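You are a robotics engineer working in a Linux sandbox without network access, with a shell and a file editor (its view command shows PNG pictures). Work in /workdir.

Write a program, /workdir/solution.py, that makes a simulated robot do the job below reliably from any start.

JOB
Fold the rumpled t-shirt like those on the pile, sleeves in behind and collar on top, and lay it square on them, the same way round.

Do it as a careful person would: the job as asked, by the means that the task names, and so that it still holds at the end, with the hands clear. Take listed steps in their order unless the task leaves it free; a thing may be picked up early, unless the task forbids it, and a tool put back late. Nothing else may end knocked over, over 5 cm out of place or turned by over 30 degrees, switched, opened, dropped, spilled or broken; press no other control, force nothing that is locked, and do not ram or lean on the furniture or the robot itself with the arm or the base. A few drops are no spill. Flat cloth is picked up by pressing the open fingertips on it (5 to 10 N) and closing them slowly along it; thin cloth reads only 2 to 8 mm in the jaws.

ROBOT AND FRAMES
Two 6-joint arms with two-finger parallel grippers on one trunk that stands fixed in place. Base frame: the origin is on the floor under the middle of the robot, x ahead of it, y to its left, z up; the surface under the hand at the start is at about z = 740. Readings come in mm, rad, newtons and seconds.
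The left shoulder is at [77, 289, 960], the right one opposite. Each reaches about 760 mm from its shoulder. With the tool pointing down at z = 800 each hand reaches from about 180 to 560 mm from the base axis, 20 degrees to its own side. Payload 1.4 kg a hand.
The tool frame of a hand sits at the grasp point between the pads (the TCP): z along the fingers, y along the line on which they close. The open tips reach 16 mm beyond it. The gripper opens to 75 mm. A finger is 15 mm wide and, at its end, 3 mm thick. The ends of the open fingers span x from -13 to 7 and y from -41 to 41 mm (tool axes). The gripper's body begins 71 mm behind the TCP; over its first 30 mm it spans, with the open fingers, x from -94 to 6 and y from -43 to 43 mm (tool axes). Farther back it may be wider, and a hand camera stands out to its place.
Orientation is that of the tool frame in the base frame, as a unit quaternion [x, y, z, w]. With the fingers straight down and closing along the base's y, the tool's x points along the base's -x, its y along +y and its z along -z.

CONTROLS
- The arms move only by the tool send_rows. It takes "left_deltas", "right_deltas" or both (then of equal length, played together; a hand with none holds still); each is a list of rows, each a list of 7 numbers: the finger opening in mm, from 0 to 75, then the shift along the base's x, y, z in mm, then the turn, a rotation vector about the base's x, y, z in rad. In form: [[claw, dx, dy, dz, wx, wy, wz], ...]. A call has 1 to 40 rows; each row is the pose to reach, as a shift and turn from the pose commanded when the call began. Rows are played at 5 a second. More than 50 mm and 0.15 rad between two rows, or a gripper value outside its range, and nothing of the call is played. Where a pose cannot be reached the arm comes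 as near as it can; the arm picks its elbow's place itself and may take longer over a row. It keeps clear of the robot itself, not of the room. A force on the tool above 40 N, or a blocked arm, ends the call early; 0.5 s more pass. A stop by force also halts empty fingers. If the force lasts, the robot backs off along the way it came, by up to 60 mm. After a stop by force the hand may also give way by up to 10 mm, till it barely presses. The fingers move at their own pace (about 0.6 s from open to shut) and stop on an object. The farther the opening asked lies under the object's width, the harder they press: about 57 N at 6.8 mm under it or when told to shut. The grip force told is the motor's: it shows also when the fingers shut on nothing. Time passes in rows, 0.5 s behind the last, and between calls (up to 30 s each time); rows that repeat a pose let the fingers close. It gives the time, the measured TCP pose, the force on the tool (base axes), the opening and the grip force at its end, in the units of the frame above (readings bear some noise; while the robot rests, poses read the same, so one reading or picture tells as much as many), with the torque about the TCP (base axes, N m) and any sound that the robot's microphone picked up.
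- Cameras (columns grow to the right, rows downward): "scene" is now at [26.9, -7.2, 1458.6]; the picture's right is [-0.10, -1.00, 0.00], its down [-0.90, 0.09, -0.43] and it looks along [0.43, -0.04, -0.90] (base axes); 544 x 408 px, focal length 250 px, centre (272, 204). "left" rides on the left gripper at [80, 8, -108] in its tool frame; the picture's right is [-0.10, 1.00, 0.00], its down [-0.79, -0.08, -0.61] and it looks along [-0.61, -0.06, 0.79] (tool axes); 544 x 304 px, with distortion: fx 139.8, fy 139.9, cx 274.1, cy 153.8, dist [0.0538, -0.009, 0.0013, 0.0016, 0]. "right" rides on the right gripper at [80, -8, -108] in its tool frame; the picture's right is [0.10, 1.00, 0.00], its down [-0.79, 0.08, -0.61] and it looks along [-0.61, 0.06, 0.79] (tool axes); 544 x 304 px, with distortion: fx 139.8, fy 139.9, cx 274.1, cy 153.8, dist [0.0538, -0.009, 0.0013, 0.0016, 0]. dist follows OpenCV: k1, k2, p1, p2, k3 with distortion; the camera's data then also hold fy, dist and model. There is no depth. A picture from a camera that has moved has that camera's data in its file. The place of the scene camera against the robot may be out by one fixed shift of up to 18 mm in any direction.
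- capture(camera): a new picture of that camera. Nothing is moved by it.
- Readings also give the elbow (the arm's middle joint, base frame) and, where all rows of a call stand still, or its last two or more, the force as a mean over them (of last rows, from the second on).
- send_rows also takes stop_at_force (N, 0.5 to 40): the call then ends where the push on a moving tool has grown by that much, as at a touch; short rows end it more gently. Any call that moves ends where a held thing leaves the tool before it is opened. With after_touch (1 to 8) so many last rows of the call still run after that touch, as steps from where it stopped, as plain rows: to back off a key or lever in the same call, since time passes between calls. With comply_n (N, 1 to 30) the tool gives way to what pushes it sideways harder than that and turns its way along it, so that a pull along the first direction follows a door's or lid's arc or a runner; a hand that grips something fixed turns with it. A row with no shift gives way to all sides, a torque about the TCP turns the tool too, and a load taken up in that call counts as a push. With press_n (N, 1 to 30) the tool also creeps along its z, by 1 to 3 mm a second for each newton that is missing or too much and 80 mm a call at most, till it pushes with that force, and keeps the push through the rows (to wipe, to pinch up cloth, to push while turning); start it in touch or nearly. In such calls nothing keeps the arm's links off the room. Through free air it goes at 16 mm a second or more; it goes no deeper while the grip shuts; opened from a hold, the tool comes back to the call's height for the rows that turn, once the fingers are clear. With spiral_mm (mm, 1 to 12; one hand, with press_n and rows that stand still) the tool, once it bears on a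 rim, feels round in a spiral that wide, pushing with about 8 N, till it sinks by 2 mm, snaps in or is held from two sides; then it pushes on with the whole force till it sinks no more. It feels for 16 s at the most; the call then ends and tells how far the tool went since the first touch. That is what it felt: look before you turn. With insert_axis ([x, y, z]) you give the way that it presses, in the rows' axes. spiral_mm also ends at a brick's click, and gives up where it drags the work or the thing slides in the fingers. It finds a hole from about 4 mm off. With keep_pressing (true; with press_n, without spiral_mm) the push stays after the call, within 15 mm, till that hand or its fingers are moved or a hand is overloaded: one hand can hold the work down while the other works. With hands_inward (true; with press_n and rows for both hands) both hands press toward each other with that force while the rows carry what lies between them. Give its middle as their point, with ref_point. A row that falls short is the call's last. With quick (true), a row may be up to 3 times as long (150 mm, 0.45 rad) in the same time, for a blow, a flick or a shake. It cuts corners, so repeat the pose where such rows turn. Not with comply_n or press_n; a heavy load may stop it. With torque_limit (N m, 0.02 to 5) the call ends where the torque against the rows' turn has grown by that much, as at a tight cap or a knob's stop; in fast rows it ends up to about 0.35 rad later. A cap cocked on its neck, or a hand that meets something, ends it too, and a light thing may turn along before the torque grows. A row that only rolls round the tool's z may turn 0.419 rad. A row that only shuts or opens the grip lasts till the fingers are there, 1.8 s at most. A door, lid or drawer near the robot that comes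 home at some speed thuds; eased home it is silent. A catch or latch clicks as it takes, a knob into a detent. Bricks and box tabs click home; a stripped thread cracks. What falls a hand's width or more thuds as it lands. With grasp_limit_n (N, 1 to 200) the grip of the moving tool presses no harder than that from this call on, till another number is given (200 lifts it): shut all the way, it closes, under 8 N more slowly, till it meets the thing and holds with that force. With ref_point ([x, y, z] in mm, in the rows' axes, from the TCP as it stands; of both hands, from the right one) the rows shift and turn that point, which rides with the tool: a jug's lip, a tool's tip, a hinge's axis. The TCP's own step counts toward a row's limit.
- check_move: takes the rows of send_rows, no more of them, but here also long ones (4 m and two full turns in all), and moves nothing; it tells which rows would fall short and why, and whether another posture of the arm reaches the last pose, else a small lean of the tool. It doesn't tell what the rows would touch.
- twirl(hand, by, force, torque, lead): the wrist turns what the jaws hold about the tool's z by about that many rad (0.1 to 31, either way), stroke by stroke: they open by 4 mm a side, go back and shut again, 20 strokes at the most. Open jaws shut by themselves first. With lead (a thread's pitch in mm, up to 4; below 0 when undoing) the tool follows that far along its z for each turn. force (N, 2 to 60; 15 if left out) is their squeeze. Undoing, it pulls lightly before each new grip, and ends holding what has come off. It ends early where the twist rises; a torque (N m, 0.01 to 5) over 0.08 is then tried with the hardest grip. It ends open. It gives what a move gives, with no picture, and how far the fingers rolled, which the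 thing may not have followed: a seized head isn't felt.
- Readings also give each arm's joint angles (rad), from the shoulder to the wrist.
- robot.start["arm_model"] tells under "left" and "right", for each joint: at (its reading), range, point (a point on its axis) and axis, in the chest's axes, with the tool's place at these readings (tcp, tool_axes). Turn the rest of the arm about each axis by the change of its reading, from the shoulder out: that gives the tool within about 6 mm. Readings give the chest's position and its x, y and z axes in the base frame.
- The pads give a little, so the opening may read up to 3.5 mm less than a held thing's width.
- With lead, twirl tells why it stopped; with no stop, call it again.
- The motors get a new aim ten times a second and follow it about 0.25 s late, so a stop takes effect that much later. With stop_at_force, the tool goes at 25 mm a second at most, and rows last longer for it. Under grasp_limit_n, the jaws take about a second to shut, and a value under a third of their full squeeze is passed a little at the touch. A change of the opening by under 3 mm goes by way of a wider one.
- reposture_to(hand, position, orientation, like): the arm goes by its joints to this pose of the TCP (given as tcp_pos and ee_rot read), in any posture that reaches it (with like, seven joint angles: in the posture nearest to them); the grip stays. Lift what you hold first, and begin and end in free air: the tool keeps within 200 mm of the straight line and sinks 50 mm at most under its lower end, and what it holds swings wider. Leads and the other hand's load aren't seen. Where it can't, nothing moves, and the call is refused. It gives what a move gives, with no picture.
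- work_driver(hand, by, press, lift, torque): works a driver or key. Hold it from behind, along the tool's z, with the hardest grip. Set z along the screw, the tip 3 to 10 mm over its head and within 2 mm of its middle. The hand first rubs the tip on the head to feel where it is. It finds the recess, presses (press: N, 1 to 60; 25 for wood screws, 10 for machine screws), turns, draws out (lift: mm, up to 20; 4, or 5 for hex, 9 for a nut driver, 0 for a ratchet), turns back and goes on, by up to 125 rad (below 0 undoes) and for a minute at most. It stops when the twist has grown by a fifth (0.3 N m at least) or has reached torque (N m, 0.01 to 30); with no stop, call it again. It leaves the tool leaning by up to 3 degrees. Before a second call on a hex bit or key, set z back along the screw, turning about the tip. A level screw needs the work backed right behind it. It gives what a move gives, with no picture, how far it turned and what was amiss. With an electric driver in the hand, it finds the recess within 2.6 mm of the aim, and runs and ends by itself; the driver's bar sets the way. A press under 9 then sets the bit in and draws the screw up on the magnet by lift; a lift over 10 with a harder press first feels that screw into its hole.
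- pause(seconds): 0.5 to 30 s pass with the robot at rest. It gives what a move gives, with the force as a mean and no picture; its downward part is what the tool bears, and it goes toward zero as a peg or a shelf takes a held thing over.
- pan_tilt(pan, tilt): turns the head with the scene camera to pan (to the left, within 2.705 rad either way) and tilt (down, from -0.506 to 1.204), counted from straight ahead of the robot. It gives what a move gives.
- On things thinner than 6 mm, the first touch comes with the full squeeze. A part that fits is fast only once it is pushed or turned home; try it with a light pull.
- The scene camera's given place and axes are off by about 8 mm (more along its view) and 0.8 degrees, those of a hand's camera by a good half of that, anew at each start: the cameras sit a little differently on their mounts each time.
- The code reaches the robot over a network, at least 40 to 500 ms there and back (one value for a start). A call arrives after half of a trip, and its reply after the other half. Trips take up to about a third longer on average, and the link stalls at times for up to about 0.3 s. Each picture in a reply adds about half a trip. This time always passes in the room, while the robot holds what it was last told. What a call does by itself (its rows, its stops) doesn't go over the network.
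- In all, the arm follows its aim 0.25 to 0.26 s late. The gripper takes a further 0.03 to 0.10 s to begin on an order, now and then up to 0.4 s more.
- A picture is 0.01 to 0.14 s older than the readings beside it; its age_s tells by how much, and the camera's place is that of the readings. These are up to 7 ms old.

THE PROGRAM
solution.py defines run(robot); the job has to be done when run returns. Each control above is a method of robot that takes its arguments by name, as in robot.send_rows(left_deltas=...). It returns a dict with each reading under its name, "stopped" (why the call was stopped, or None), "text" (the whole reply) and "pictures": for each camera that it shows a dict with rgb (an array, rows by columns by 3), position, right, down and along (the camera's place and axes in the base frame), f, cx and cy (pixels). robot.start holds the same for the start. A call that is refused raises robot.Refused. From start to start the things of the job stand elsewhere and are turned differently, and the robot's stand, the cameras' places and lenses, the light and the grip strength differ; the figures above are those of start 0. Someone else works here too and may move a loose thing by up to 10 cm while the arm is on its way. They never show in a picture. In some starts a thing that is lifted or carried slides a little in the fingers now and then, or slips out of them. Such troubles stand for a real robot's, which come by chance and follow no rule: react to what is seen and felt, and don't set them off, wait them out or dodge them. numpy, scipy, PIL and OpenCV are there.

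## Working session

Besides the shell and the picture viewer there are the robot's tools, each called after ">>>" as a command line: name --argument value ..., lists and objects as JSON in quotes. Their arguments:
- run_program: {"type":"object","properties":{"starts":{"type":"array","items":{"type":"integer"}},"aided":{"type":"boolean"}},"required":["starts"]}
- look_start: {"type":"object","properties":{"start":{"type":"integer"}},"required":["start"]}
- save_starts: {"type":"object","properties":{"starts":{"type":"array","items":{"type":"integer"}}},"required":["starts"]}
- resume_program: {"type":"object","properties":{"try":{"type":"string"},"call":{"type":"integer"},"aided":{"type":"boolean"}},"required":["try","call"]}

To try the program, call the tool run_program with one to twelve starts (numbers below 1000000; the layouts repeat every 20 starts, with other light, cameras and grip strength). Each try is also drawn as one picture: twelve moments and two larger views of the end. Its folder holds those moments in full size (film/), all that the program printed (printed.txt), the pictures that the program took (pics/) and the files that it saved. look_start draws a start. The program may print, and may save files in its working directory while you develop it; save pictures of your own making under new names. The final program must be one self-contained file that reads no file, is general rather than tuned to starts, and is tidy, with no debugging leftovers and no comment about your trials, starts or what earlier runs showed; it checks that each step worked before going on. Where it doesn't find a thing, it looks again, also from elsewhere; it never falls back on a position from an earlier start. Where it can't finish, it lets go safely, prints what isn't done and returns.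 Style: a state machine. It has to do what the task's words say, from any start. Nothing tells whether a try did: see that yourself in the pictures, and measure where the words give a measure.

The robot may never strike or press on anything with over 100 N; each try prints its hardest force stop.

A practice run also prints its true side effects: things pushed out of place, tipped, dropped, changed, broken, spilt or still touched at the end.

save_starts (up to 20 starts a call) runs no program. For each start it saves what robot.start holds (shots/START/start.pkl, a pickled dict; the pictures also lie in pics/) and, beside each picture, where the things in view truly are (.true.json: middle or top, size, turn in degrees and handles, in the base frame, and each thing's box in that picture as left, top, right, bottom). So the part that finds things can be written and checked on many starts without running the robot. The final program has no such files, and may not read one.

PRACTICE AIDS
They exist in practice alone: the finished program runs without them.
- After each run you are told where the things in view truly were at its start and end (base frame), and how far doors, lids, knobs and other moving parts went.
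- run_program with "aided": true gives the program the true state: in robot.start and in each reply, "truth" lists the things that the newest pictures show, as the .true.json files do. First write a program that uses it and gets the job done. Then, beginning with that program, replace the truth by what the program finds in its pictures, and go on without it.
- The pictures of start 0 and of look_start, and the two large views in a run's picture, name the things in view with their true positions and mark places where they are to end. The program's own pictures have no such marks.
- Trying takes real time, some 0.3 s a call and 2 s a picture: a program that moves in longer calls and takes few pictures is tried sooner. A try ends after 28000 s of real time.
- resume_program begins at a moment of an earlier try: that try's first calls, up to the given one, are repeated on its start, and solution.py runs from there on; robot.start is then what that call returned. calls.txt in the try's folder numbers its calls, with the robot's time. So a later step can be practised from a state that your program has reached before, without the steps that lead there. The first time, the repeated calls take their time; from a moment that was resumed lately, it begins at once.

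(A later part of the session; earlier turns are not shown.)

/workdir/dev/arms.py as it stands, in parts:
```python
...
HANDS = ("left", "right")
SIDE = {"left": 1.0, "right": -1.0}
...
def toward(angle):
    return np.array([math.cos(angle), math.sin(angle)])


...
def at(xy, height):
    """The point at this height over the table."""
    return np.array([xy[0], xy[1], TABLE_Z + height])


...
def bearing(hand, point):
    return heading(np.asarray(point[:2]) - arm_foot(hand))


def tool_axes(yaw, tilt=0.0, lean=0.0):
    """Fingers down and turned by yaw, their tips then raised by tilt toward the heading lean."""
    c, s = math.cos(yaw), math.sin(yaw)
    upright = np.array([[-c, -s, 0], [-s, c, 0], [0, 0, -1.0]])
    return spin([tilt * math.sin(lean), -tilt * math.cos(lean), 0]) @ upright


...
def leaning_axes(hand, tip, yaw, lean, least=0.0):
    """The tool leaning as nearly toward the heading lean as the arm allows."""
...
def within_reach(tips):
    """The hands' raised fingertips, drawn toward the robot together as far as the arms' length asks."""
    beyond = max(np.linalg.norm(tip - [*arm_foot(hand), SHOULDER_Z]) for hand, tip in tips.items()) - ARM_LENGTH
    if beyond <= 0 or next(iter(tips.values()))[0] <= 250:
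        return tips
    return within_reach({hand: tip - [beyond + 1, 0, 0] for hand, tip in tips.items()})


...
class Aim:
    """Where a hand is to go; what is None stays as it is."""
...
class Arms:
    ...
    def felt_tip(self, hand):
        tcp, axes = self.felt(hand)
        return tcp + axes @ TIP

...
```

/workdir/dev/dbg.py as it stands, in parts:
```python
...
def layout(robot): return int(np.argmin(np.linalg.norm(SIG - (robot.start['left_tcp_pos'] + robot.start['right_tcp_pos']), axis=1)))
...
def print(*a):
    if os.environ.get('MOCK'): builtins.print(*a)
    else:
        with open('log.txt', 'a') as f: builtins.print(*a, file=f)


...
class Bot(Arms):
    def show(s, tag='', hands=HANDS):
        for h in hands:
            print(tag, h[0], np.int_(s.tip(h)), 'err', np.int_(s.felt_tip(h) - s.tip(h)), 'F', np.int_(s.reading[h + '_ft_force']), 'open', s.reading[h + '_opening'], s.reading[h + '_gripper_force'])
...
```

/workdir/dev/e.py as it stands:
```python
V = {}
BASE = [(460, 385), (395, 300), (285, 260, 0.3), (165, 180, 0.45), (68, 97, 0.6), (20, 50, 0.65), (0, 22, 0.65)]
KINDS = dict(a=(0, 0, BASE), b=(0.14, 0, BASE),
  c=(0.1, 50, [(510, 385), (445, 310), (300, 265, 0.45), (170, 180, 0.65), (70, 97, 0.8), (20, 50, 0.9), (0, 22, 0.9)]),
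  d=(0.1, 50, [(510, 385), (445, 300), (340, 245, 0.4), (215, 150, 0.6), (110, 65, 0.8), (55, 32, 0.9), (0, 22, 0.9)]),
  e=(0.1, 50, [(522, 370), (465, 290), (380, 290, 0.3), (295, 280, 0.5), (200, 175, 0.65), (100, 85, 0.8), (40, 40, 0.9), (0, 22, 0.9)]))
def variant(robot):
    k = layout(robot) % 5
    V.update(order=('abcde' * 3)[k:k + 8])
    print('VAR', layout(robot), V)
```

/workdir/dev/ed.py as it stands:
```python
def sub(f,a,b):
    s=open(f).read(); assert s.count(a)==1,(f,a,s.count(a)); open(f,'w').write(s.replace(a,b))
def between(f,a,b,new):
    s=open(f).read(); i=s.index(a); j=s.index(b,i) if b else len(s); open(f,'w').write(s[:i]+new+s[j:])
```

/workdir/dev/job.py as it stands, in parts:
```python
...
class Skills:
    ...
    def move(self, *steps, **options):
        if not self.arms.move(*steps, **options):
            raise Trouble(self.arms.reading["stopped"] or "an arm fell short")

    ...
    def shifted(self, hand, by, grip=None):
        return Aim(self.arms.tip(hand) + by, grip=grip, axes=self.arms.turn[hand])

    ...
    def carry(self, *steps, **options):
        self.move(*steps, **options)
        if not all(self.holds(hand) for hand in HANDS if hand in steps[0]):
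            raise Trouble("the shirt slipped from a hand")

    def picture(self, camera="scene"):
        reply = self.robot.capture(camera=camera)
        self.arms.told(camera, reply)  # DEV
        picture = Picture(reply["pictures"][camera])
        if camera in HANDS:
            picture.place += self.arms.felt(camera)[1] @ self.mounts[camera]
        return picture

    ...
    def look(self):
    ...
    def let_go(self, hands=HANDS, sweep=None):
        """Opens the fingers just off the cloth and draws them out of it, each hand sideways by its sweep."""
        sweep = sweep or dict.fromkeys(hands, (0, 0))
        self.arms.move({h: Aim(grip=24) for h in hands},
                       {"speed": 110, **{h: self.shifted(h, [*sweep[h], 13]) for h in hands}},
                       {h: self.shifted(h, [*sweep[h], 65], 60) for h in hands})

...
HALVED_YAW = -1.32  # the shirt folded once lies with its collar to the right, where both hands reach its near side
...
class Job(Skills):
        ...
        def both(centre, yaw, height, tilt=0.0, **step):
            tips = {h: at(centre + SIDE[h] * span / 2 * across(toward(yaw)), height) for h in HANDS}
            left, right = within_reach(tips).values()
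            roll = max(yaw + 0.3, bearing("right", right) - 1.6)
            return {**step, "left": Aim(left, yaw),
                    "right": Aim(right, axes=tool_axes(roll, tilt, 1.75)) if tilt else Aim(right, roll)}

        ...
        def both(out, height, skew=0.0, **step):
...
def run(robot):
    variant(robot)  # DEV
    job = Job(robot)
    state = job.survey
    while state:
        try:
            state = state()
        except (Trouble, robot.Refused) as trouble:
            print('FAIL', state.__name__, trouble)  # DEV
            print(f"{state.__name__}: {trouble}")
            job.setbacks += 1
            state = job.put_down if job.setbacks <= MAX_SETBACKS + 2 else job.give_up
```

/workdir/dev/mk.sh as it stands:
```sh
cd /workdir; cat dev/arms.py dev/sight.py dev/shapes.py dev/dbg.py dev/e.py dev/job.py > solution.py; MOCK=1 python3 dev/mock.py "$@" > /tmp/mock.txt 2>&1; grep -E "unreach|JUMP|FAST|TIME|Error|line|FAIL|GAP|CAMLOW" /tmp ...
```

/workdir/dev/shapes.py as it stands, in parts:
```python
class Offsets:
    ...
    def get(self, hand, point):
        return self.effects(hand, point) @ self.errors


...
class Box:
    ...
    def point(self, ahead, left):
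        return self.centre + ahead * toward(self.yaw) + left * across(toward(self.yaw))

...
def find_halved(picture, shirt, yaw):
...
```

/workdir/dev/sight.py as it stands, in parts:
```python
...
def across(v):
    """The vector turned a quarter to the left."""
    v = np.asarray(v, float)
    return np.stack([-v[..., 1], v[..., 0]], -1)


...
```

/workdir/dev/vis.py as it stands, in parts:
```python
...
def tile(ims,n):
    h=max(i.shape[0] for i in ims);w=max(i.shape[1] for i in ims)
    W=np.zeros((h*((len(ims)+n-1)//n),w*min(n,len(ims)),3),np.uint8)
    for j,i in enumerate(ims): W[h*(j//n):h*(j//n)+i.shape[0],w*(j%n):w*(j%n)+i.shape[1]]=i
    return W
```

```bash
cd /workdir; for r in 018 019 020 021 022 023 025 026 027 028 029 030 031; do d=$(ls -d runs/${r}_* | head -1); echo "== $r $(ls -d runs/${r}_* | wc -l) quick:$(grep -c quick $d/solution.py)"; sed -n '/^def variant/,/print(.VAR/p' $d/solution.py | grep -v "^def\|print" | cut -c1-220; done; d=$(ls -d runs/031_* | head -1); sed -n '/def spread/,/def halve/p' $d/solution.py;  d=$(ls -d runs/030_* | head -1); sed -n '/def halve/,/def fetch/p' $d/solution.py; grep -l quick runs/*/solution.py | cut -c6-8 | uniq
```

```text
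== 018 12 quick:0
    v = layout(robot) % 12
    V.update(lean=[0, 0.6][v % 2], opl=[50, 72][v // 2 % 2], press=[8, 13][v // 6], sweep=[5, 15, 28][v % 3], pop=[0, 75][v // 3 % 2], tight=[4, 12][(v + 1) // 2 % 2])
== 019 12 quick:0
    v = layout(robot) % 12
    V.update(lean=[0, 0.6][v % 2], opl=[55, 72][v // 2 % 2], sweep=[5, 15, 28][v % 3], arc=v // 3 % 2, tight=[4, 12][(v + 1) // 2 % 2], ey=[225, 260][v // 6], trav=[1, 1.1][v // 6], ru=[0, 15][v // 4 % 2])
== 020 12 quick:0
    v = layout(robot) % 12
    V.update(lean=0.6, opl=66, sweep=[10, 25][v % 2], flat=v // 2 % 2, tight=8, low=[325, 345, 365][v % 3], ru=0, hs=[190, 120][v // 6], back=v == 10)
== 021 12 quick:2
    v = layout(robot) % 12
    V.update(w=[0, 15, 30, 45][v % 4], p=v % 5, k=1 + v // 5)
== 022 12 quick:1
    v = layout(robot) % 12
    V.update(twist=[0, 0.12][v % 2], ru=[139, 152][v // 2 % 2], iron=[0, 10, 20][v % 3], opr=[75, 62][v // 6])
== 023 1 quick:1
== 025 12 quick:0
    v = int(np.asarray(robot.start['pictures']['scene']['rgb']).sum()) % 12
    V.update(brush=v % 2, **[dict(lean=1.05, rin=11, rlow=3, sweep=40), dict(lean=1.05, rin=11, rlow=3, sweep=40), dict(lean=0.6, rin=4, rlow=0, sweep=40)][v % 3])
== 026 12 quick:0
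    v = int(np.asarray(robot.start['pictures']['scene']['rgb']).sum()) % 12
    V.update(path=int(v % 4 > 0), **[dict(lin=9, aside=9), dict(lin=9, aside=9), dict(lin=5, aside=14)][v % 3])
== 027 1 quick:0
    v = int(np.asarray(robot.start['left_tcp_pos']).sum() * 10) % 12
    V.update(path=0, lin=9, aside=9, taut=6, stop=1)
== 028 1 quick:0
    v = int(np.asarray(robot.start['left_tcp_pos']).sum() * 10) % 12
    V.update(path=0, lin=9, aside=9, taut=6, stop=1)
== 029 1 quick:0
    v = int(np.asarray(robot.start['left_tcp_pos']).sum() * 10) % 12
    V.update(path=0, lin=9, aside=9, taut=6, stop=1)
== 030 1 quick:0
    v = int(np.asarray(robot.start['left_tcp_pos']).sum() * 10) % 12
    V.update(path=0, lin=9, aside=9, taut=6, stop=1)
== 031 12 quick:0
    rng = np.random.default_rng(int(np.asarray(robot.start['pictures']['scene']['rgb']).sum()))
    K = ['wide', 'narrow', 'shake', 'low', 'close', 'base']
    first = K[rng.integers(5)]
    V.update(path=0, lin=9, aside=9, taut=20, stop=1, lays=[first] + [str(k) for k in rng.permutation(K)[:3]])
    def spread(self):
        """Lifts the shirt by the corners of its hem and draws it out flat toward the robot."""
        spots = hem_spots(self.shirt)
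        if spots is None:
            raise Trouble("the hem's corners do not show")
        if not self.pinch({h: Pinch(p, bearing(h, p), inward=10 * unit(self.shirt.mean(axis=0) - p)) for h, p in spots.items()}, 7, learn=True):
            return self.spread
        middle = max(0.0, self.pile.corners()[:, 1].max() + 330)

        def both(x, height, span=420.0, **step):
            tips = within_reach({h: at([x, middle + SIDE[h] * span / 2], height) for h in HANDS})
            return {**step, **{h: Aim(tips[h], 0.0) for h in HANDS}}

        for n, kind in enumerate(V['lays']):
            w = dict(wide=446, narrow=390).get(kind, 420)
            self.carry(both(560 if n == 0 else 450, 250, 400), both(540, 500), both(560, 725, w), both(630, 720, w, speed=150))
            if kind == 'shake':
                self.carry(both(630, 720, 300), both(630, 720, 440), both(630, 720, 300), both(630, 720, 440), both(630, 720, 425), {"rows": 6}, speed=235)
            self.arms.show('top ' + kind)
            self.picture()
            if kind == 'low':
                self.carry(both(710, 630), both(760, 530), both(790, 380), both(690, 360), both(500, 280), both(370, 140),
                           both(300, 45), both(285, 22, speed=120), speed=210)
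            elif kind == 'close':
                self.carry(both(660, 630), both(670, 530), both(670, 400), both(600, 370), both(470, 280), both(370, 140),
                           both(300, 45), both(285, 22, speed=120), speed=210)
            else:
                self.carry(both(710, 630, w), both(760, 530, w), both(780, 475, w), both(690, 440, w), both(500, 300, w), both(370, 140, w),
                           both(300, 45, w), both(285, 22, w, speed=120), speed=210)
            self.picture()
            print('LAY', kind)
        return None
        self.let_go()
        sights = {h: (self.picture(h), self.arms.felt_tip(h)) for h in HANDS}
        self.arms.move({h: self.shifted(h, [10, 0, 70]) for h in HANDS})
        self.look()
        for hand, sight in sights.items():
            self.sight_hand(hand, *sight, learn=True)
        return self.halve

    def halve(self):
    def halve(self):
        """Lifts the shirt by both seams and lays it down folded once, the hem's half underneath."""
        spots = waist_spots(self.view, self.shirt)
        if spots is None:
            raise Trouble("the shirt does not lie spread")
        if not self.pinch({"left": Pinch(spots["left"], 0.0), "right": Pinch(spots["right"], 0.3)}, 7):
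            return self.halve
        middle, span = (self.arms.tip("left") + self.arms.tip("right"))[:2] / 2, np.linalg.norm(self.caught['left'] - self.caught['right']) + V['taut']
        end = Box(np.array([255.0, 266.0]), HALVED_YAW - 0.08, 0, 0)

        def both(centre, yaw, height, tilt=0.0, **step):
            left, right = within_reach({h: at(centre + SIDE[h] * span / 2 * across(toward(yaw)), height) for h in HANDS}).values()
            roll = max(yaw + 0.3, bearing("right", right) - 1.6)
            return {**step, "left": Aim(left, yaw),
                    "right": Aim(right, axes=tool_axes(roll, tilt, 1.75)) if tilt else Aim(right, roll)}

        def laying(rest, height, tilt=0.0, **step):
            yaw = end.yaw + 0.05 + 0.1 * rest / 480
            right = end.point(rest, -50 * max(0.0, rest / 250 - 1) ** 2)
            return both(right + span / 2 * across(toward(yaw)), yaw, height, tilt, **step)

        self.carry(both(middle, 0.0, 430), laying(350, 470), laying(480, 440, speed=150), {"rows": 2}, speed=200)
        self.arms.show('hang')  # DEV
        print('hang span', span)  # DEV
        self.carry(laying(460, 385), laying(395, 300), laying(285, 260, 0.3), laying(165, 180, 0.45), laying(68, 97, 0.6),
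                   laying(20, 50, 0.65), laying(0, 22, 0.65, speed=100))
        self.let_go()
        self.arms.move({"left": self.shifted("left", [10, 0, 65]), "right": self.shifted("right", [20, -110, 20])})
        self.move({"right": Aim([300, -100, 950], -0.3)})
        self.look()
        if V.get('stop'): find_halved(self.view, self.shirt, HALVED_YAW); return None  # DEV
        return self.fetch_pile

    def fetch_pile(self):
006
021
022
023
```

```bash
cd /workdir; d=$(ls -d runs/021_* | head -1); sed -n '/def spread/,/def fetch/p' $d/solution.py | cut -c1-220; d=$(ls -d runs/022_* | head -1); grep -B3 -A3 quick $d/solution.py | cut -c1-200; for r in 027 028 029 030; do grep -E "^halved|hang span" runs/${r}_*/log.txt; done
```

```text
    def spread(self):
        """Lifts the shirt by the corners of its hem and draws it out flat toward the robot."""
        spots = hem_spots(self.shirt)
        if spots is None:
            raise Trouble("the hem's corners do not show")
        if not self.pinch({h: Pinch(p, bearing(h, p)) for h, p in spots.items()}, 7, learn=True):
            return self.survey
        middle = max(0.0, self.pile.corners()[:, 1].max() + 330)

        def both(x, height, span=420.0, **step):
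            tips = within_reach({h: at([x, middle + SIDE[h] * span / 2], height) for h in HANDS})
            return {**step, **{h: Aim(tips[h], 0.0) for h in HANDS}}

        self.carry(both(560, 250, 400), both(540, 500), both(560, 725), both(630, 720, speed=150))
        self.carry(both(710, 630), both(760, 530), both(780, 475), both(690, 440), both(500, 300), both(370, 140),
                   both(300, 45), both(285, 22, speed=120), speed=210)
        self.let_go()
        sights = {h: (self.picture(h), self.arms.felt_tip(h)) for h in HANDS}
        self.arms.move({h: self.shifted(h, [10, 0, 70]) for h in HANDS})
        self.look()
        for hand, sight in sights.items():
            self.sight_hand(hand, *sight, learn=True)
        return self.halve

    def halve(self):
        """Lifts the shirt by both seams and lays it down folded once, the hem's half underneath."""
        spots = waist_spots(self.view, self.shirt)
        if spots is None:
            raise Trouble("the shirt does not lie spread")
        if not self.pinch({"left": Pinch(spots["left"], 0.0), "right": Pinch(spots["right"], 0.3)}, 7):
            return self.survey
        middle, span = (self.arms.tip("left") + self.arms.tip("right"))[:2] / 2, self.span() - 4
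        end = Box(np.array([255.0, V.get('ey', 266)]) + across(toward(HALVED_YAW)) * span / 2, HALVED_YAW, 0, 0)

        def both(centre, yaw, height, tilt=0.0, **step):
            left, right = within_reach({h: at(centre + SIDE[h] * span / 2 * across(toward(yaw)), height) for h in HANDS}).values()
            roll = max(yaw + 0.3, bearing("right", right) - 1.6)
            return {**step, "left": Aim(left, yaw),
                    "right": Aim(right, axes=tool_axes(roll, tilt, 1.75)) if tilt else Aim(right, roll)}

        def laying(rest, height, tilt=0.0, **step):
            early = max(0.0, rest - 250) / 250
            return both(end.point(rest, -62 * early**2), end.yaw + 0.2 * early, height, tilt, **step)

        def note(tag):
            self.picture()
            t = self.arms.truth
            l, r = self.arms.felt_tip('left'), self.arms.felt_tip('right')
            f = Box((l + r)[:2] / 2, heading(-across((l - r)[:2])), 0, 0)
            if t: print(tag, 'span', int(np.linalg.norm(l - r)), 'neck', np.int_([*f.local(np.array(t['neck'][:2])), t['neck'][2] - 740]), 'corners', *[np.int_([*f.local(np.array(c[:2])), c[2] - 740]) for c in t['own_cor

        span0 = span
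        for w in range(0, V['w'] + 1, 15):
            span = span0 + w
            self.carry(both(middle, 0.0, 470, speed=200), {"rows": 2})
            self.arms.show('wide')
            note(f'WIDE {w} {int(span)}')
        for c in range(5):
            kind = 'ABCDE'[(V['p'] + c * V['k']) % 5]
            up = [laying(120, 250, 0.4)] if c else []
            last = [laying(20, 50, 0.65), laying(0, 22, 0.65, speed=100)]
            if kind in 'ABE':
                self.carry(*up, laying(330, 490), laying(490, 490), {"rows": 2}, speed=220)
                if c < 2: note('HANG')
                self.carry(*{'A': [laying(470, 420), laying(240, 221, 0.4)],
                             'B': [laying(460, 400), laying(390, 300), laying(280, 270, 0.3), laying(160, 190, 0.45), laying(65, 100, 0.6)],
                             'E': [laying(470, 420), laying(170, 110, 0.5)]}[kind], *last, speed=220)
            else:
                self.carry(*up, laying(330 if kind == 'C' else 260, 490), speed=220)
                self.carry(laying(480, 460), laying(440, 360), laying(230, 215, 0.4), *last, speed=235 if kind == 'C' else 500, **({'quick': True} if kind == 'D' else {}))
            note('LAID ' + kind)
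        self.let_go()
        self.arms.move({"left": self.shifted("left", [10, 0, 65]), "right": self.shifted("right", [20, -110, 20])})
        self.move({"right": Aim([300, -100, 950], -0.3)})
        self.look()
        find_halved(self.view, self.shirt, HALVED_YAW); return None
        return self.fetch_pile

    def fetch_pile(self):

    def move(self, *steps, speed=220.0, **options):
        """Goes through the steps, each a dict of an Aim per hand and maybe its own "speed" or least "rows"."""
        rows = self.plan(steps, speed, 3 if options.get("quick") else 1)
        return all(self.send(rows[k:k + 40], **options) for k in range(0, len(rows), 40))


hang span 369.35350078964774
halved [431.2 326.4] -1.32 stray 1.1 print 166 collar [377.2  -6. ] 0.0 3.9 chest 210 seams [229.0, 219.0]
hang span 357.04136640600524
halved [457.  326.1] -1.3 stray 1.9 print 139 collar [359.4  22. ] -0.22 6.0 chest 219 seams [222.0, 249.0]
hang span 382.3058116145264
halved [460.1 340.1] -1.31 stray 1.2 print 154 collar [365.3  24. ] -0.11 4.1 chest 210 seams [198.0, 262.0]
```

```bash
cd /workdir; python3 - <<'EOF'
import cv2,glob,sys
sys.path.insert(0,'dev')
from vis import *
ims=[]
for k in (96,107,110,108,100,106):
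    ps=sorted(glob.glob(f'runs/034_start{k}/pics/*_scene.png'));i=0;hang=False
    for l in open(f'runs/034_start{k}/log.txt'):
        if l.startswith('hang r'): hang=True
        if l.startswith(('  truth','  pic')):
            i+=1
            if hang: break
    im=cv2.imread(ps[i])[30:270,270:440].astype(np.float32);im=np.clip(im*2.2,0,255).astype(np.uint8)
    ims.append(cv2.resize(im,None,fx=2.7,fy=2.7,interpolation=cv2.INTER_CUBIC))
cv2.imwrite('view/t.png',tile(ims,3))
EOF
```

```text
(no output)
```

View /workdir/view/t.png

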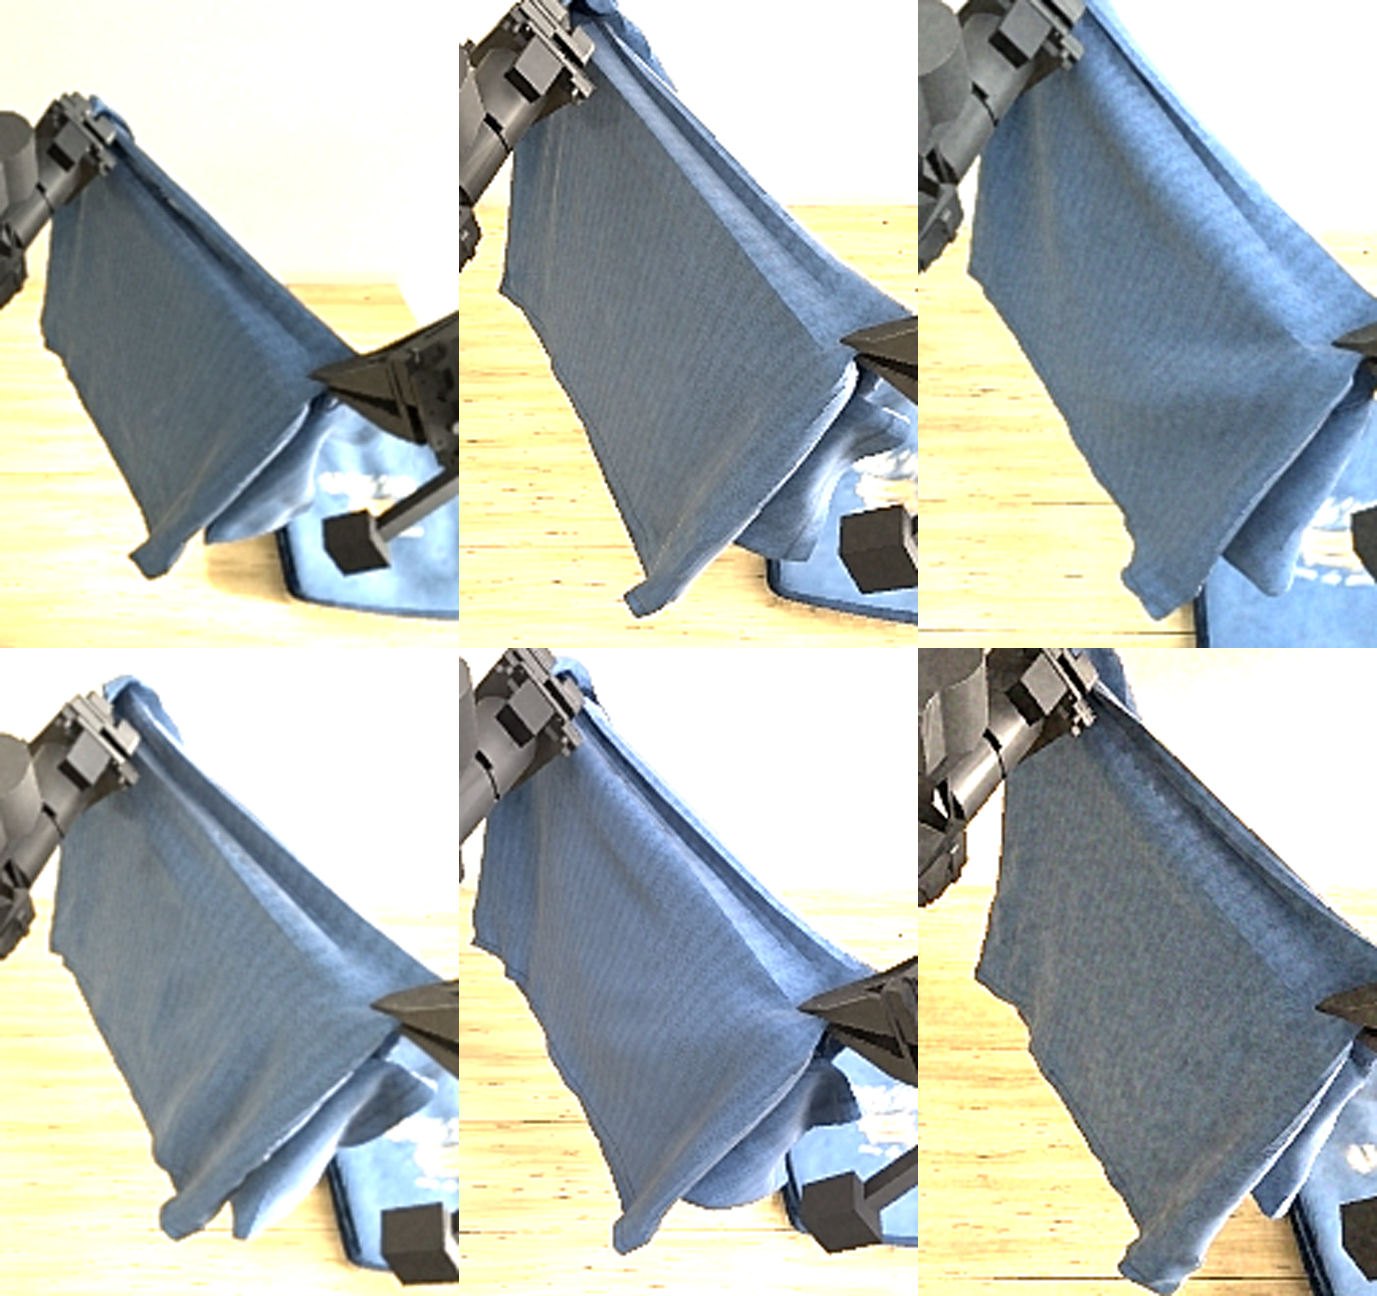

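```bash
cd /workdir; for d in $(ls -d runs/021_* | sort -V); do echo $d; grep -E "^WIDE|^wide|^HANG|^LAID|FAIL|^halved" $d/log.txt | sed -E 's/ +/ /g; s/\[ /[/g' | awk '/^wide/{sub(/.*F /,"");printf "%s ",$0;next}{print}' | cut -c1-150; done | head -130
```

```text
runs/021_start0
[5 -1 4] open 3.6 56.9 [3 1 1] open 3.4 51.8 WIDE 0 377 span 383 neck [7 -1 159] corners [-55 227 149] [-35 -226 132] [49 -214 266] [-41 245 275]
HANG span 381 neck [12 4 175] corners [-28 236 165] [-45 -222 161] [37 -231 271] [-32 262 309]
LAID A span 375 neck [303 27 2] corners [152 145 2] [270 -220 2] [230 -180 34] [122 209 1]
HANG span 378 neck [33 -6 167] corners [-32 231 164] [-56 -215 158] [27 -230 267] [-5 223 302]
LAID B span 376 neck [322 13 2] corners [203 137 4] [270 -242 2] [227 -167 34] [168 206 1]
LAID C span 377 neck [329 13 2] corners [209 135 3] [275 -226 2] [220 -218 7] [183 200 1]
LAID D span 376 neck [329 11 2] corners [207 118 2] [278 -230 2] [226 -215 9] [214 192 8]
LAID E span 377 neck [335 -2 2] corners [201 141 1] [263 -231 2] [214 -208 10] [178 204 1]
halved [431.9 308.7] -1.34 stray 0.5 print 158 tips [365.8 373.6] seams [224.0, 235.0] sh 350.0
runs/021_start1
[5 -3 3] open 3.4 54.8 [3 3 3] open 3.4 43.3 WIDE 0 383 span 385 neck [25 15 179] corners [-64 223 141] [-73 -200 130] [26 -218 276] [-26 214 290]
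[4 -4 2] open 3.4 54.6 [4 4 4] open 3.4 43.1 WIDE 15 398 span 393 neck [23 17 180] corners [-61 224 140] [-72 -198 129] [26 -220 274] [-26 217 290]
HANG span 389 neck [34 19 199] corners [-24 217 157] [-46 -214 162] [28 -225 285] [0 221 319]
LAID B span 387 neck [305 50 4] corners [244 203 7] [282 -195 5] [226 -180 16] [143 209 1]
LAID C span 387 neck [306 56 11] corners [251 203 2] [284 -192 5] [242 -180 16] [150 209 2]
LAID D span 391 neck [292 55 12] corners [245 210 2] [300 -211 11] [236 -193 22] [149 233 1]
LAID E span 388 neck [292 57 12] corners [210 171 2] [285 -203 7] [246 -183 19] [161 216 1]
LAID A span 386 neck [296 50 12] corners [211 161 2] [274 -209 9] [236 -182 28] [172 218 1]
halved [443. 324.7] -1.33 stray 0.4 print 149 tips [326.1 363.9] seams [231.0, 241.0] sh 343.0
runs/021_start3
[4 -2 3] open 3.0 51.8 [3 1 4] open 2.3 51.9 WIDE 0 367 span 376 neck [61 -13 163] corners [-39 206 134] [-95 -186 146] [-17 -197 276] [-4 239 281]
[3 -2 1] open 3.2 52.0 [5 3 3] open 2.3 51.9 WIDE 15 382 span 387 neck [56 -11 165] corners [-43 203 135] [-96 -192 147] [-18 -198 276] [-2 246 280]
[4 -3 4] open 3.2 51.4 [6 4 4] open 2.3 52.6 WIDE 30 397 span 396 neck [56 -10 168] corners [-44 201 136] [-92 -197 147] [-19 -197 277] [-3 248 281]
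[4 -5 3] open 3.2 51.7 [2 4 0] open 2.3 51.9 WIDE 45 412 span 404 neck [56 -11 170] corners [-45 198 136] [-89 -200 146] [-19 -197 277] [-4 249 281]
LAID D span 392 neck [320 21 9] corners [244 191 3] [282 -224 14] [206 -230 8] [128 232 1]
HANG span 393 neck [50 -8 177] corners [9 174 164] [-76 -196 185] [-18 -203 290] [53 238 321]
LAID E span 392 neck [305 23 7] corners [198 163 1] [260 -230 8] [202 -196 5] [157 236 1]
LAID A span 393 neck [330 13 5] corners [232 150 2] [263 -238 12] [201 -190 5] [169 240 1]
LAID B span 393 neck [334 12 5] corners [250 162 2] [275 -229 13] [209 -177 6] [168 207 3]
LAID C span 392 neck [338 9 3] corners [261 165 1] [273 -235 11] [208 -178 9] [167 211 1]
halved [432. 325.1] -1.38 stray 0.6 print 142 tips [366.1 377.8] seams [248.0, 229.0] sh 336.0
runs/021_start6
FAIL spread stopped in row 7 (left hand): the held thing left the tool; the commanded pose is now the measured one
runs/021_start7
[-1 0 -2] open 3.6 55.0 [4 0 4] open 3.2 50.1 WIDE 0 379 span 384 neck [9 17 170] corners [-34 237 150] [-38 -203 116] [19 -220 264] [-12 248 274]
[2 -2 0] open 3.6 54.3 [3 2 2] open 3.2 50.8 WIDE 15 394 span 396 neck [8 18 172] corners [-33 239 150] [-47 -201 117] [16 -223 263] [-18 255 275]
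[3 -3 1] open 3.6 54.1 [5 4 4] open 3.2 50.5 WIDE 30 409 span 405 neck [7 18 175] corners [-34 241 151] [-45 -201 118] [19 -228 265] [-15 257 275]
[5 -4 2] open 3.6 54.9 [4 3 2] open 3.2 50.2 WIDE 45 424 span 413 neck [6 18 178] corners [-36 241 152] [-45 -200 120] [20 -230 266] [-20 259 277]
LAID C span 402 neck [288 39 5] corners [209 190 2] [280 -185 4] [213 -235 19] [151 239 1]
HANG span 408 neck [27 0 191] corners [-6 233 177] [-37 -203 163] [-6 -238 286] [29 244 311]
LAID E span 402 neck [304 32 8] corners [194 181 2] [266 -196 2] [171 -239 3] [169 226 1]
LAID B span 403 neck [303 36 8] corners [224 209 2] [277 -192 3] [217 -237 4] [150 233 1]
LAID D span 401 neck [295 40 6] corners [219 210 2] [287 -187 5] [208 -242 -39] [166 240 1]
LAID A span 403 neck [312 31 2] corners [225 201 2] [261 -198 14] [177 -239 -30] [166 243 1]
halved [452.7 342.8] -1.3 stray 0.4 print 151 tips [346.5 374.9] seams [241.0, 237.0] sh 347.0
runs/021_start8
[3 -2 4] open 3.3 57.6 [4 1 4] open 4.1 51.6 WIDE 0 369 span 369 neck [22 -48 185] corners [-53 211 148] [-78 -192 137] [23 -180 318] [-26 245 271]
LAID D span 360 neck [277 -19 4] corners [231 199 9] [262 -188 2] [190 -168 22] [136 227 1]
HANG span 361 neck [20 -57 194] corners [14 200 164] [-69 -211 172] [7 -184 324] [45 222 287]
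LAID A span 359 neck [276 -31 5] corners [232 181 5] [257 -210 2] [200 -160 27] [179 223 1]
LAID C span 358 neck [281 -27 4] corners [244 206 2] [272 -223 13] [191 -168 15] [175 225 2]
LAID E span 359 neck [274 -34 4] corners [238 181 2] [249 -210 2] [198 -168 27] [208 221 4]
LAID B span 358 neck [288 -26 4] corners [242 200 11] [267 -229 8] [197 -149 35] [185 226 1]
halved [421.7 349.6] -1.41 stray 1.1 print 153 tips [345.3 354.5] seams [239.0, 200.0] sh 343.0
runs/021_start9
[6 -2 4] open 3.1 41.2 [-2 0 -4] open 4.3 40.1 WIDE 0 356 span 355 neck [39 -61 202] corners [-55 172 121] [-77 -217 144] [-8 -146 312] [79 217 270]
[-5 0 -5] open 3.1 40.9 [0 2 -3] open 4.3 39.6 WIDE 15 371 span 364 neck [40 -55 208] corners [-52 178 130] [-79 -210 144] [-10 -144 315] [77 217 280]
HANG span 355 neck [26 -54 216] corners [4 166 146] [-61 -198 182] [-9 -162 333] [105 186 308]
LAID E span 363 neck [292 -25 7] corners [230 144 2] [255 -236 6] [159 -158 5] [215 243 5]
HANG span 356 neck [28 -53 213] corners [-2 161 152] [-49 -228 179] [0 -147 337] [102 215 305]
LAID B span 363 neck [295 -12 12] corners [259 171 6] [272 -227 2] [170 -134 5] [188 258 18]
LAID D span 364 neck [292 -10 11] corners [260 173 7] [271 -232 2] [177 -150 5] [191 229 12]
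LAID A span 364 neck [299 -20 8] corners [252 152 2] [252 -228 3] [170 -134 7] [209 216 23]
LAID C span 365 neck [295 -16 4] corners [248 170 2] [264 -219 2] [180 -132 6] [186 256 24]
halved [422.7 356.3] -1.41 stray 0.7 print 135 tips [349.1 349.2] seams [252.0, 207.0] sh 342.0
runs/021_start10
[3 0 4] open 5.2 6.1 [4 2 4] open 3.8 57.6 WIDE 0 376 span 386 neck [26 37 173] corners [-50 240 148] [-37 -202 110] [38 -223 253] [-13 208 298]
[4 -1 4] open 5.2 5.9 [2 2 1] open 3.8 57.6 WIDE 15 391 span 397 neck [22 35 176] corners [-45 241 146] [-39 -204 112] [36 -226 254] [-11 212 297]
[-3 -1 -5] open 5.2 6.5 [0 3 0] open 3.8 58.2 WIDE 30 406 span 406 neck [20 33 181] corners [-44 241 147] [-39 -205 116] [37 -230 259] [-9 214 298]
HANG span 407 neck [16 25 195] corners [23 217 161] [-56 -220 155] [17 -232 272] [19 203 324]
LAID A span 397 neck [299 35 5] corners [265 211 2] [278 -236 2] [225 -210 22] [153 209 5]
LAID D span 399 neck [287 47 7] corners [267 242 2] [299 -229 2] [224 -220 15] [145 228 14]
LAID B span 399 neck [309 40 4] corners [266 247 2] [301 -222 2] [233 -212 14] [150 214 11]
LAID E span 398 neck [309 39 4] corners [263 238 2] [297 -222 2] [240 -214 14] [160 217 14]
LAID C span 398 neck [312 44 4] corners [260 227 4] [304 -221 2] [234 -203 14] [153 225 15]
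halved [466.3 326.5] -1.32 stray 0.6 print 131 tips [327.9 353. ] seams [229.0, 256.0] sh 328.0
runs/021_start11
[5 -2 5] open 3.4 53.8 [4 1 4] open 3.4 49.6 WIDE 0 388 span 385 neck [42 2 187] corners [-46 224 136] [-60 -222 131] [26 -216 268] [-11 241 296]
[0 -1 -3] open 3.4 53.6 [3 2 0] open 3.4 49.9 WIDE 15 403 span 395 neck [31 3 189] corners [-46 226 135] [-60 -227 133] [25 -216 269] [-12 245 296]
[4 -4 3] open 3.4 54.0 [0 3 -2] open 3.4 49.8 WIDE 30 418 span 406 neck [27 5 191] corners [-45 226 135] [-60 -225 131] [25 -220 268] [-12 250 297]
[3 -3 0] open 3.4 54.5 [6 4 3] open 3.4 49.7 WIDE 45 433 span 415 neck [23 4 193] corners [-41 226 134] [-60 -223 131] [24 -224 268] [-11 256 296]
HANG span 410 neck [11 -1 215] corners [22 220 161] [-76 -203 178] [4 -230 291] [21 276 339]
LAID B span 411 neck [281 29 7] corners [260 226 2] [287 -231 2] [215 -195 41] [117 231 1]
HANG span 413 neck [22 -2 210] corners [20 213 159] [-53 -213 169] [1 -244 288] [33 247 337]
LAID E span 410 neck [285 20 6] corners [261 206 2] [263 -225 2] [211 -246 31] [146 234 1]
LAID C span 412 neck [278 26 7] corners [264 216 2] [277 -222 2] [211 -242 21] [132 231 5]
LAID A span 412 neck [284 25 6] corners [264 208 2] [270 -228 2] [213 -242 16] [143 238 4]
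LAID D span 413 neck [276 28 7] corners [268 227 2] [290 -218 2] [208 -239 11] [135 235 2]
halved [460.6 353.4] -1.44 stray 0.9 print 116 tips [342.6 353. ] seams [249.0, 251.0] sh 354.0
runs/021_start14
[2 0 0] open 3.7 53.1 [4 1 2] open 3.7 53.6 WIDE 0 371 span 378 neck [31 -15 174] corners [-48 224 146] [-37 -204 120] [-3 -189 288] [0 238 273]
[-2 -1 -3] open 3.7 52.4 [5 3 4] open 3.7 53.0 WIDE 15 386 span 390 neck [26 -12 179] corners [-60 230 151] [-44 -201 119] [-6 -191 288] [-4 240 277]
[2 -3 1] open 3.7 52.9 [1 2 -2] open 3.7 53.6 WIDE 30 401 span 400 neck [25 -14 179] corners [-62 233 148] [-44 -203 120] [-6 -194 289] [-3 241 273]
LAID C span 389 neck [311 4 9] corners [210 185 13] [281 -208 4] [195 -189 5] [148 209 5]
LAID D span 388 neck [298 12 14] corners [233 194 2] [297 -205 8] [195 -188 5] [155 224 1]
LAID E span 390 neck [302 6 12] corners [226 181 2] [280 -216 9] [187 -193 5] [176 224 1]
LAID A span 391 neck [307 2 12] corners [218 198 2] [274 -220 8] [185 -189 5] [172 222 1]
LAID B span 392 neck [307 7 12] corners [234 196 1] [285 -224 7] [192 -176 5] [160 215 1]
halved [436.6 323.2] -1.39 stray 0.5 print 136 tips [337.2 359.8] seams [240.0, 223.0] sh 335.0
runs/021_start16
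[4 -2 3] open 2.9 59.6 [5 1 4] open 4.5 60.0 WIDE 0 394 span 394 neck [25 -20 188] corners [-50 210 113] [-47 -237 124] [36 -233 292] [-4 222 279]
HANG span 384 neck [28 -8 201] corners [9 212 132] [-62 -228 160] [32 -234 303] [16 264 306]
LAID E span 386 neck [301 6 5] corners [273 191 3] [263 -247 2] [217 -189 19] [144 209 1]
HANG span 383 neck [33 -20 192] corners [4 200 132] [-41 -239 158] [33 -231 302] [44 231 305]
LAID A span 386 neck [307 7 5] corners [276 189 2] [265 -239 3] [214 -180 19] [163 211 2]
LAID B span 388 neck [313 10 5] corners [279 206 2] [284 -251 13] [213 -179 17] [160 213 7]
LAID C span 389 neck [299 18 4] corners [279 205 3] [279 -249 12] [210 -183 15] [136 213 7]
LAID D span 386 neck [290 17 6] corners [279 215 2] [276 -232 13] [206 -202 18] [141 216 10]
halved [455. 327.3] -1.37 stray 1.4 print 125 tips [351.5 359.2] seams [225.0, 242.0] sh 356.0
runs/021_start17
[2 -1 3] open 3.0 59.8 [4 0 2] open 3.0 57.7 WIDE 0 389 span 396 neck [14 -13 162] corners [-67 210 153] [-40 -218 134] [35 -231 276] [-8 250 266]
[0 0 -3] open 3.0 59.6 [4 1 1] open 3.0 57.6 WIDE 15 404 span 407 neck [17 -12 165] corners [-74 221 155] [-44 -218 135] [28 -233 275] [-24 251 269]
HANG span 397 neck [21 -11 182] corners [-22 230 165] [-74 -191 177] [6 -235 286] [-1 265 299]
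LAID A span 395 neck [309 -2 10] corners [225 195 2] [258 -240 2] [209 -231 24] [156 218 1]
LAID C span 394 neck [322 3 2] corners [236 202 7] [271 -232 2] [207 -206 5] [162 214 4]
LAID E span 397 neck [309 0 5] corners [230 197 6] [257 -221 3] [213 -207 6] [191 226 1]
LAID B span 396 neck [307 0 5] corners [243 208 2] [272 -236 13] [205 -200 5] [171 226 1]
LAID D span 398 neck [311 8 2] corners [245 222 2] [275 -229 14] [209 -205 6] [176 226 5]
halved [448. 316.4] -1.38 stray 0.7 print 138 tips [336.3 360.5] seams [236.0, 233.0] sh 332.0
```

```bash
cd /workdir; cat > /tmp/p.py <<'EOF'
import sys;sys.path.insert(0,'dev')
from ed import *
import shutil;f='dev/job.py';shutil.copy('dev/job_base.py',f)
between(f,"        def both(centre, yaw","        self.let_go()\n        self.arms.move({\"left\": self.shifted(\"left\", [10, 0, 65])",'''        def both(centre, yaw, height, tilt=0.0, **step):
            tips = {h: at(centre + SIDE[h] * span / 2 * across(toward(yaw)), height) for h in HANDS}
            left, right = within_reach(tips).values()
            roll = max(yaw + 0.3, bearing("right", right) - 1.6)
            if yaw == 0:
                aim = Aim(left, yaw)
            elif kind == 'l':
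                aim = Aim(left, axes=leaning_axes("left", left, min(yaw, bearing("left", left) - 1.2), yaw + 2.0, 0.6))
            else:
                aim = Aim(left, min(yaw, bearing("left", left) - dict(r=1.45, R=1.85)[kind] + (0.3 if kind == 'R' and height < 100 else 0)))
            return {**step, "left": aim,
                    "right": Aim(right, axes=tool_axes(roll, tilt, 1.75)) if tilt else Aim(right, roll)}

        def laying(rest, height, tilt=0.0, **step):
            yaw = end.yaw + 0.08 + 0.07 * rest / 480
            right = end.point(rest, -50 * max(0.0, rest / 250 - 1) ** 2)
            return both(right + span / 2 * across(toward(yaw)), yaw, height, tilt, **step)

        for n, kind in enumerate(V['order']):
            if n == 2:
                span -= 28
            self.carry(*([both(middle, 0.0, 430)] if n == 0 else [laying(70, 100, 0.6), laying(200, 240, 0.4)]), laying(350, 470), laying(480, 440, speed=150), {"rows": 2}, speed=200)
            self.arms.show('hang'); self.picture()
            self.carry(laying(460, 385), laying(395, 300), laying(285, 260, 0.3), laying(165, 180, 0.45), laying(68, 97, 0.6),
                       laying(20, 50, 0.65), laying(0, 22, 0.65, speed=100))
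            self.picture()
            print('LAY', kind + 's' * (n == 2), *[np.int_(self.arms.felt_tip(h)) for h in HANDS], int(span))
''')
sub(f,'''        self.look()
        return self.fetch_pile

    def fetch''','''        self.look()
        find_halved(self.view, self.shirt, HALVED_YAW)
        return None

    def fetch''')
sub(f,"state = job.put_down if","state = None if 1 else job.put_down if")
open('dev/e.py','w').write('''V = {}
def variant(robot):
    k = {1: 0, 6: 1, 7: 2, 10: 0, 2: 1, 8: 2, 16: 0, 18: 1, 0: 2, 4: 0, 9: 1, 11: 2}.get(layout(robot), 0)
    V.update(order=['rRR', 'Rll', 'lrr'][k] if not os.environ.get('MOCK') else 'lRr')
    print('VAR', layout(robot), V)
''')
EOF
python3 /tmp/p.py; sh dev/mk.sh 16
```

```text
  CAMLOW left 763 [668.5  86.6 755. ]
  CAMLOW left 773 [668.5  86.6 775. ]
  GAP 18 [3 1 9] [637.8 364.1 827. ] [255. 266. 827.]
TIME 78.8
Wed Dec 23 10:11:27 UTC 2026
```

```bash
cd /workdir; grep -h GAP runs/034_start102/log.txt; grep GAP runs/03[234]_*/log.txt | sort -k3 -n | head -20; sed -i 's/else \[laying(70, 100, 0.6), laying(200, 240, 0.4)\]/else [laying(80, 80, 0.65), laying(210, 230, 0.45)]/' dev/job.py; sh dev/mk.sh 16
```

```text
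runs/032_start95/log.txt:  GAP 12 [2 6 0] [ 278.  -335.3  818. ] [ 412.5 -530.7  815. ]
runs/032_start98/log.txt:  GAP 15 [3 1 9] [642.5 353.  827. ] [255. 266. 827.]
runs/033_start103/log.txt:  GAP 15 [3 1 9] [620.9 348.1 827. ] [255. 266. 827.]
runs/032_start88/log.txt:  GAP 16 [3 1 9] [648.7 354.4 827. ] [255. 266. 827.]
runs/032_start89/log.txt:  GAP 16 [3 1 9] [667.4 358.6 827. ] [255. 266. 827.]
runs/032_start90/log.txt:  GAP 16 [3 1 9] [654.9 355.8 827. ] [255. 266. 827.]
runs/032_start91/log.txt:  GAP 16 [3 1 9] [677.  360.7 827. ] [255. 266. 827.]
runs/032_start92/log.txt:  GAP 16 [3 1 9] [648.5 354.3 827. ] [255. 266. 827.]
runs/032_start93/log.txt:  GAP 16 [3 1 9] [673.6 360.  827. ] [255. 266. 827.]
runs/032_start94/log.txt:  GAP 16 [3 1 9] [651.  354.9 827. ] [255. 266. 827.]
runs/032_start95/log.txt:  GAP 16 [3 1 9] [657.2 356.3 827. ] [255. 266. 827.]
runs/032_start96/log.txt:  GAP 16 [3 1 9] [651.1 354.9 827. ] [255. 266. 827.]
runs/032_start97/log.txt:  GAP 16 [3 1 9] [664.2 357.9 827. ] [255. 266. 827.]
runs/032_start99/log.txt:  GAP 16 [3 1 9] [664.3 357.9 827. ] [255. 266. 827.]
runs/033_start100/log.txt:  GAP 16 [3 1 9] [664.8 358.  827. ] [255. 266. 827.]
runs/033_start101/log.txt:  GAP 16 [3 1 9] [653.8 355.5 827. ] [255. 266. 827.]
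runs/033_start102/log.txt:  GAP 16 [3 1 9] [633.6 351.  827. ] [255. 266. 827.]
runs/033_start104/log.txt:  GAP 16 [3 1 9] [657.  356.2 827. ] [255. 266. 827.]
runs/033_start105/log.txt:  GAP 16 [3 1 9] [659.6 356.8 827. ] [255. 266. 827.]
runs/033_start106/log.txt:  GAP 16 [3 1 9] [663.2 357.6 827. ] [255. 266. 827.]
  CAMLOW left 763 [668.5  86.6 755. ]
  CAMLOW left 773 [668.5  86.6 775. ]
  GAP 18 [3 1 9] [637.8 364.1 827. ] [255. 266. 827.]
TIME 78.6
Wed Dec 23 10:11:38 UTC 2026
```

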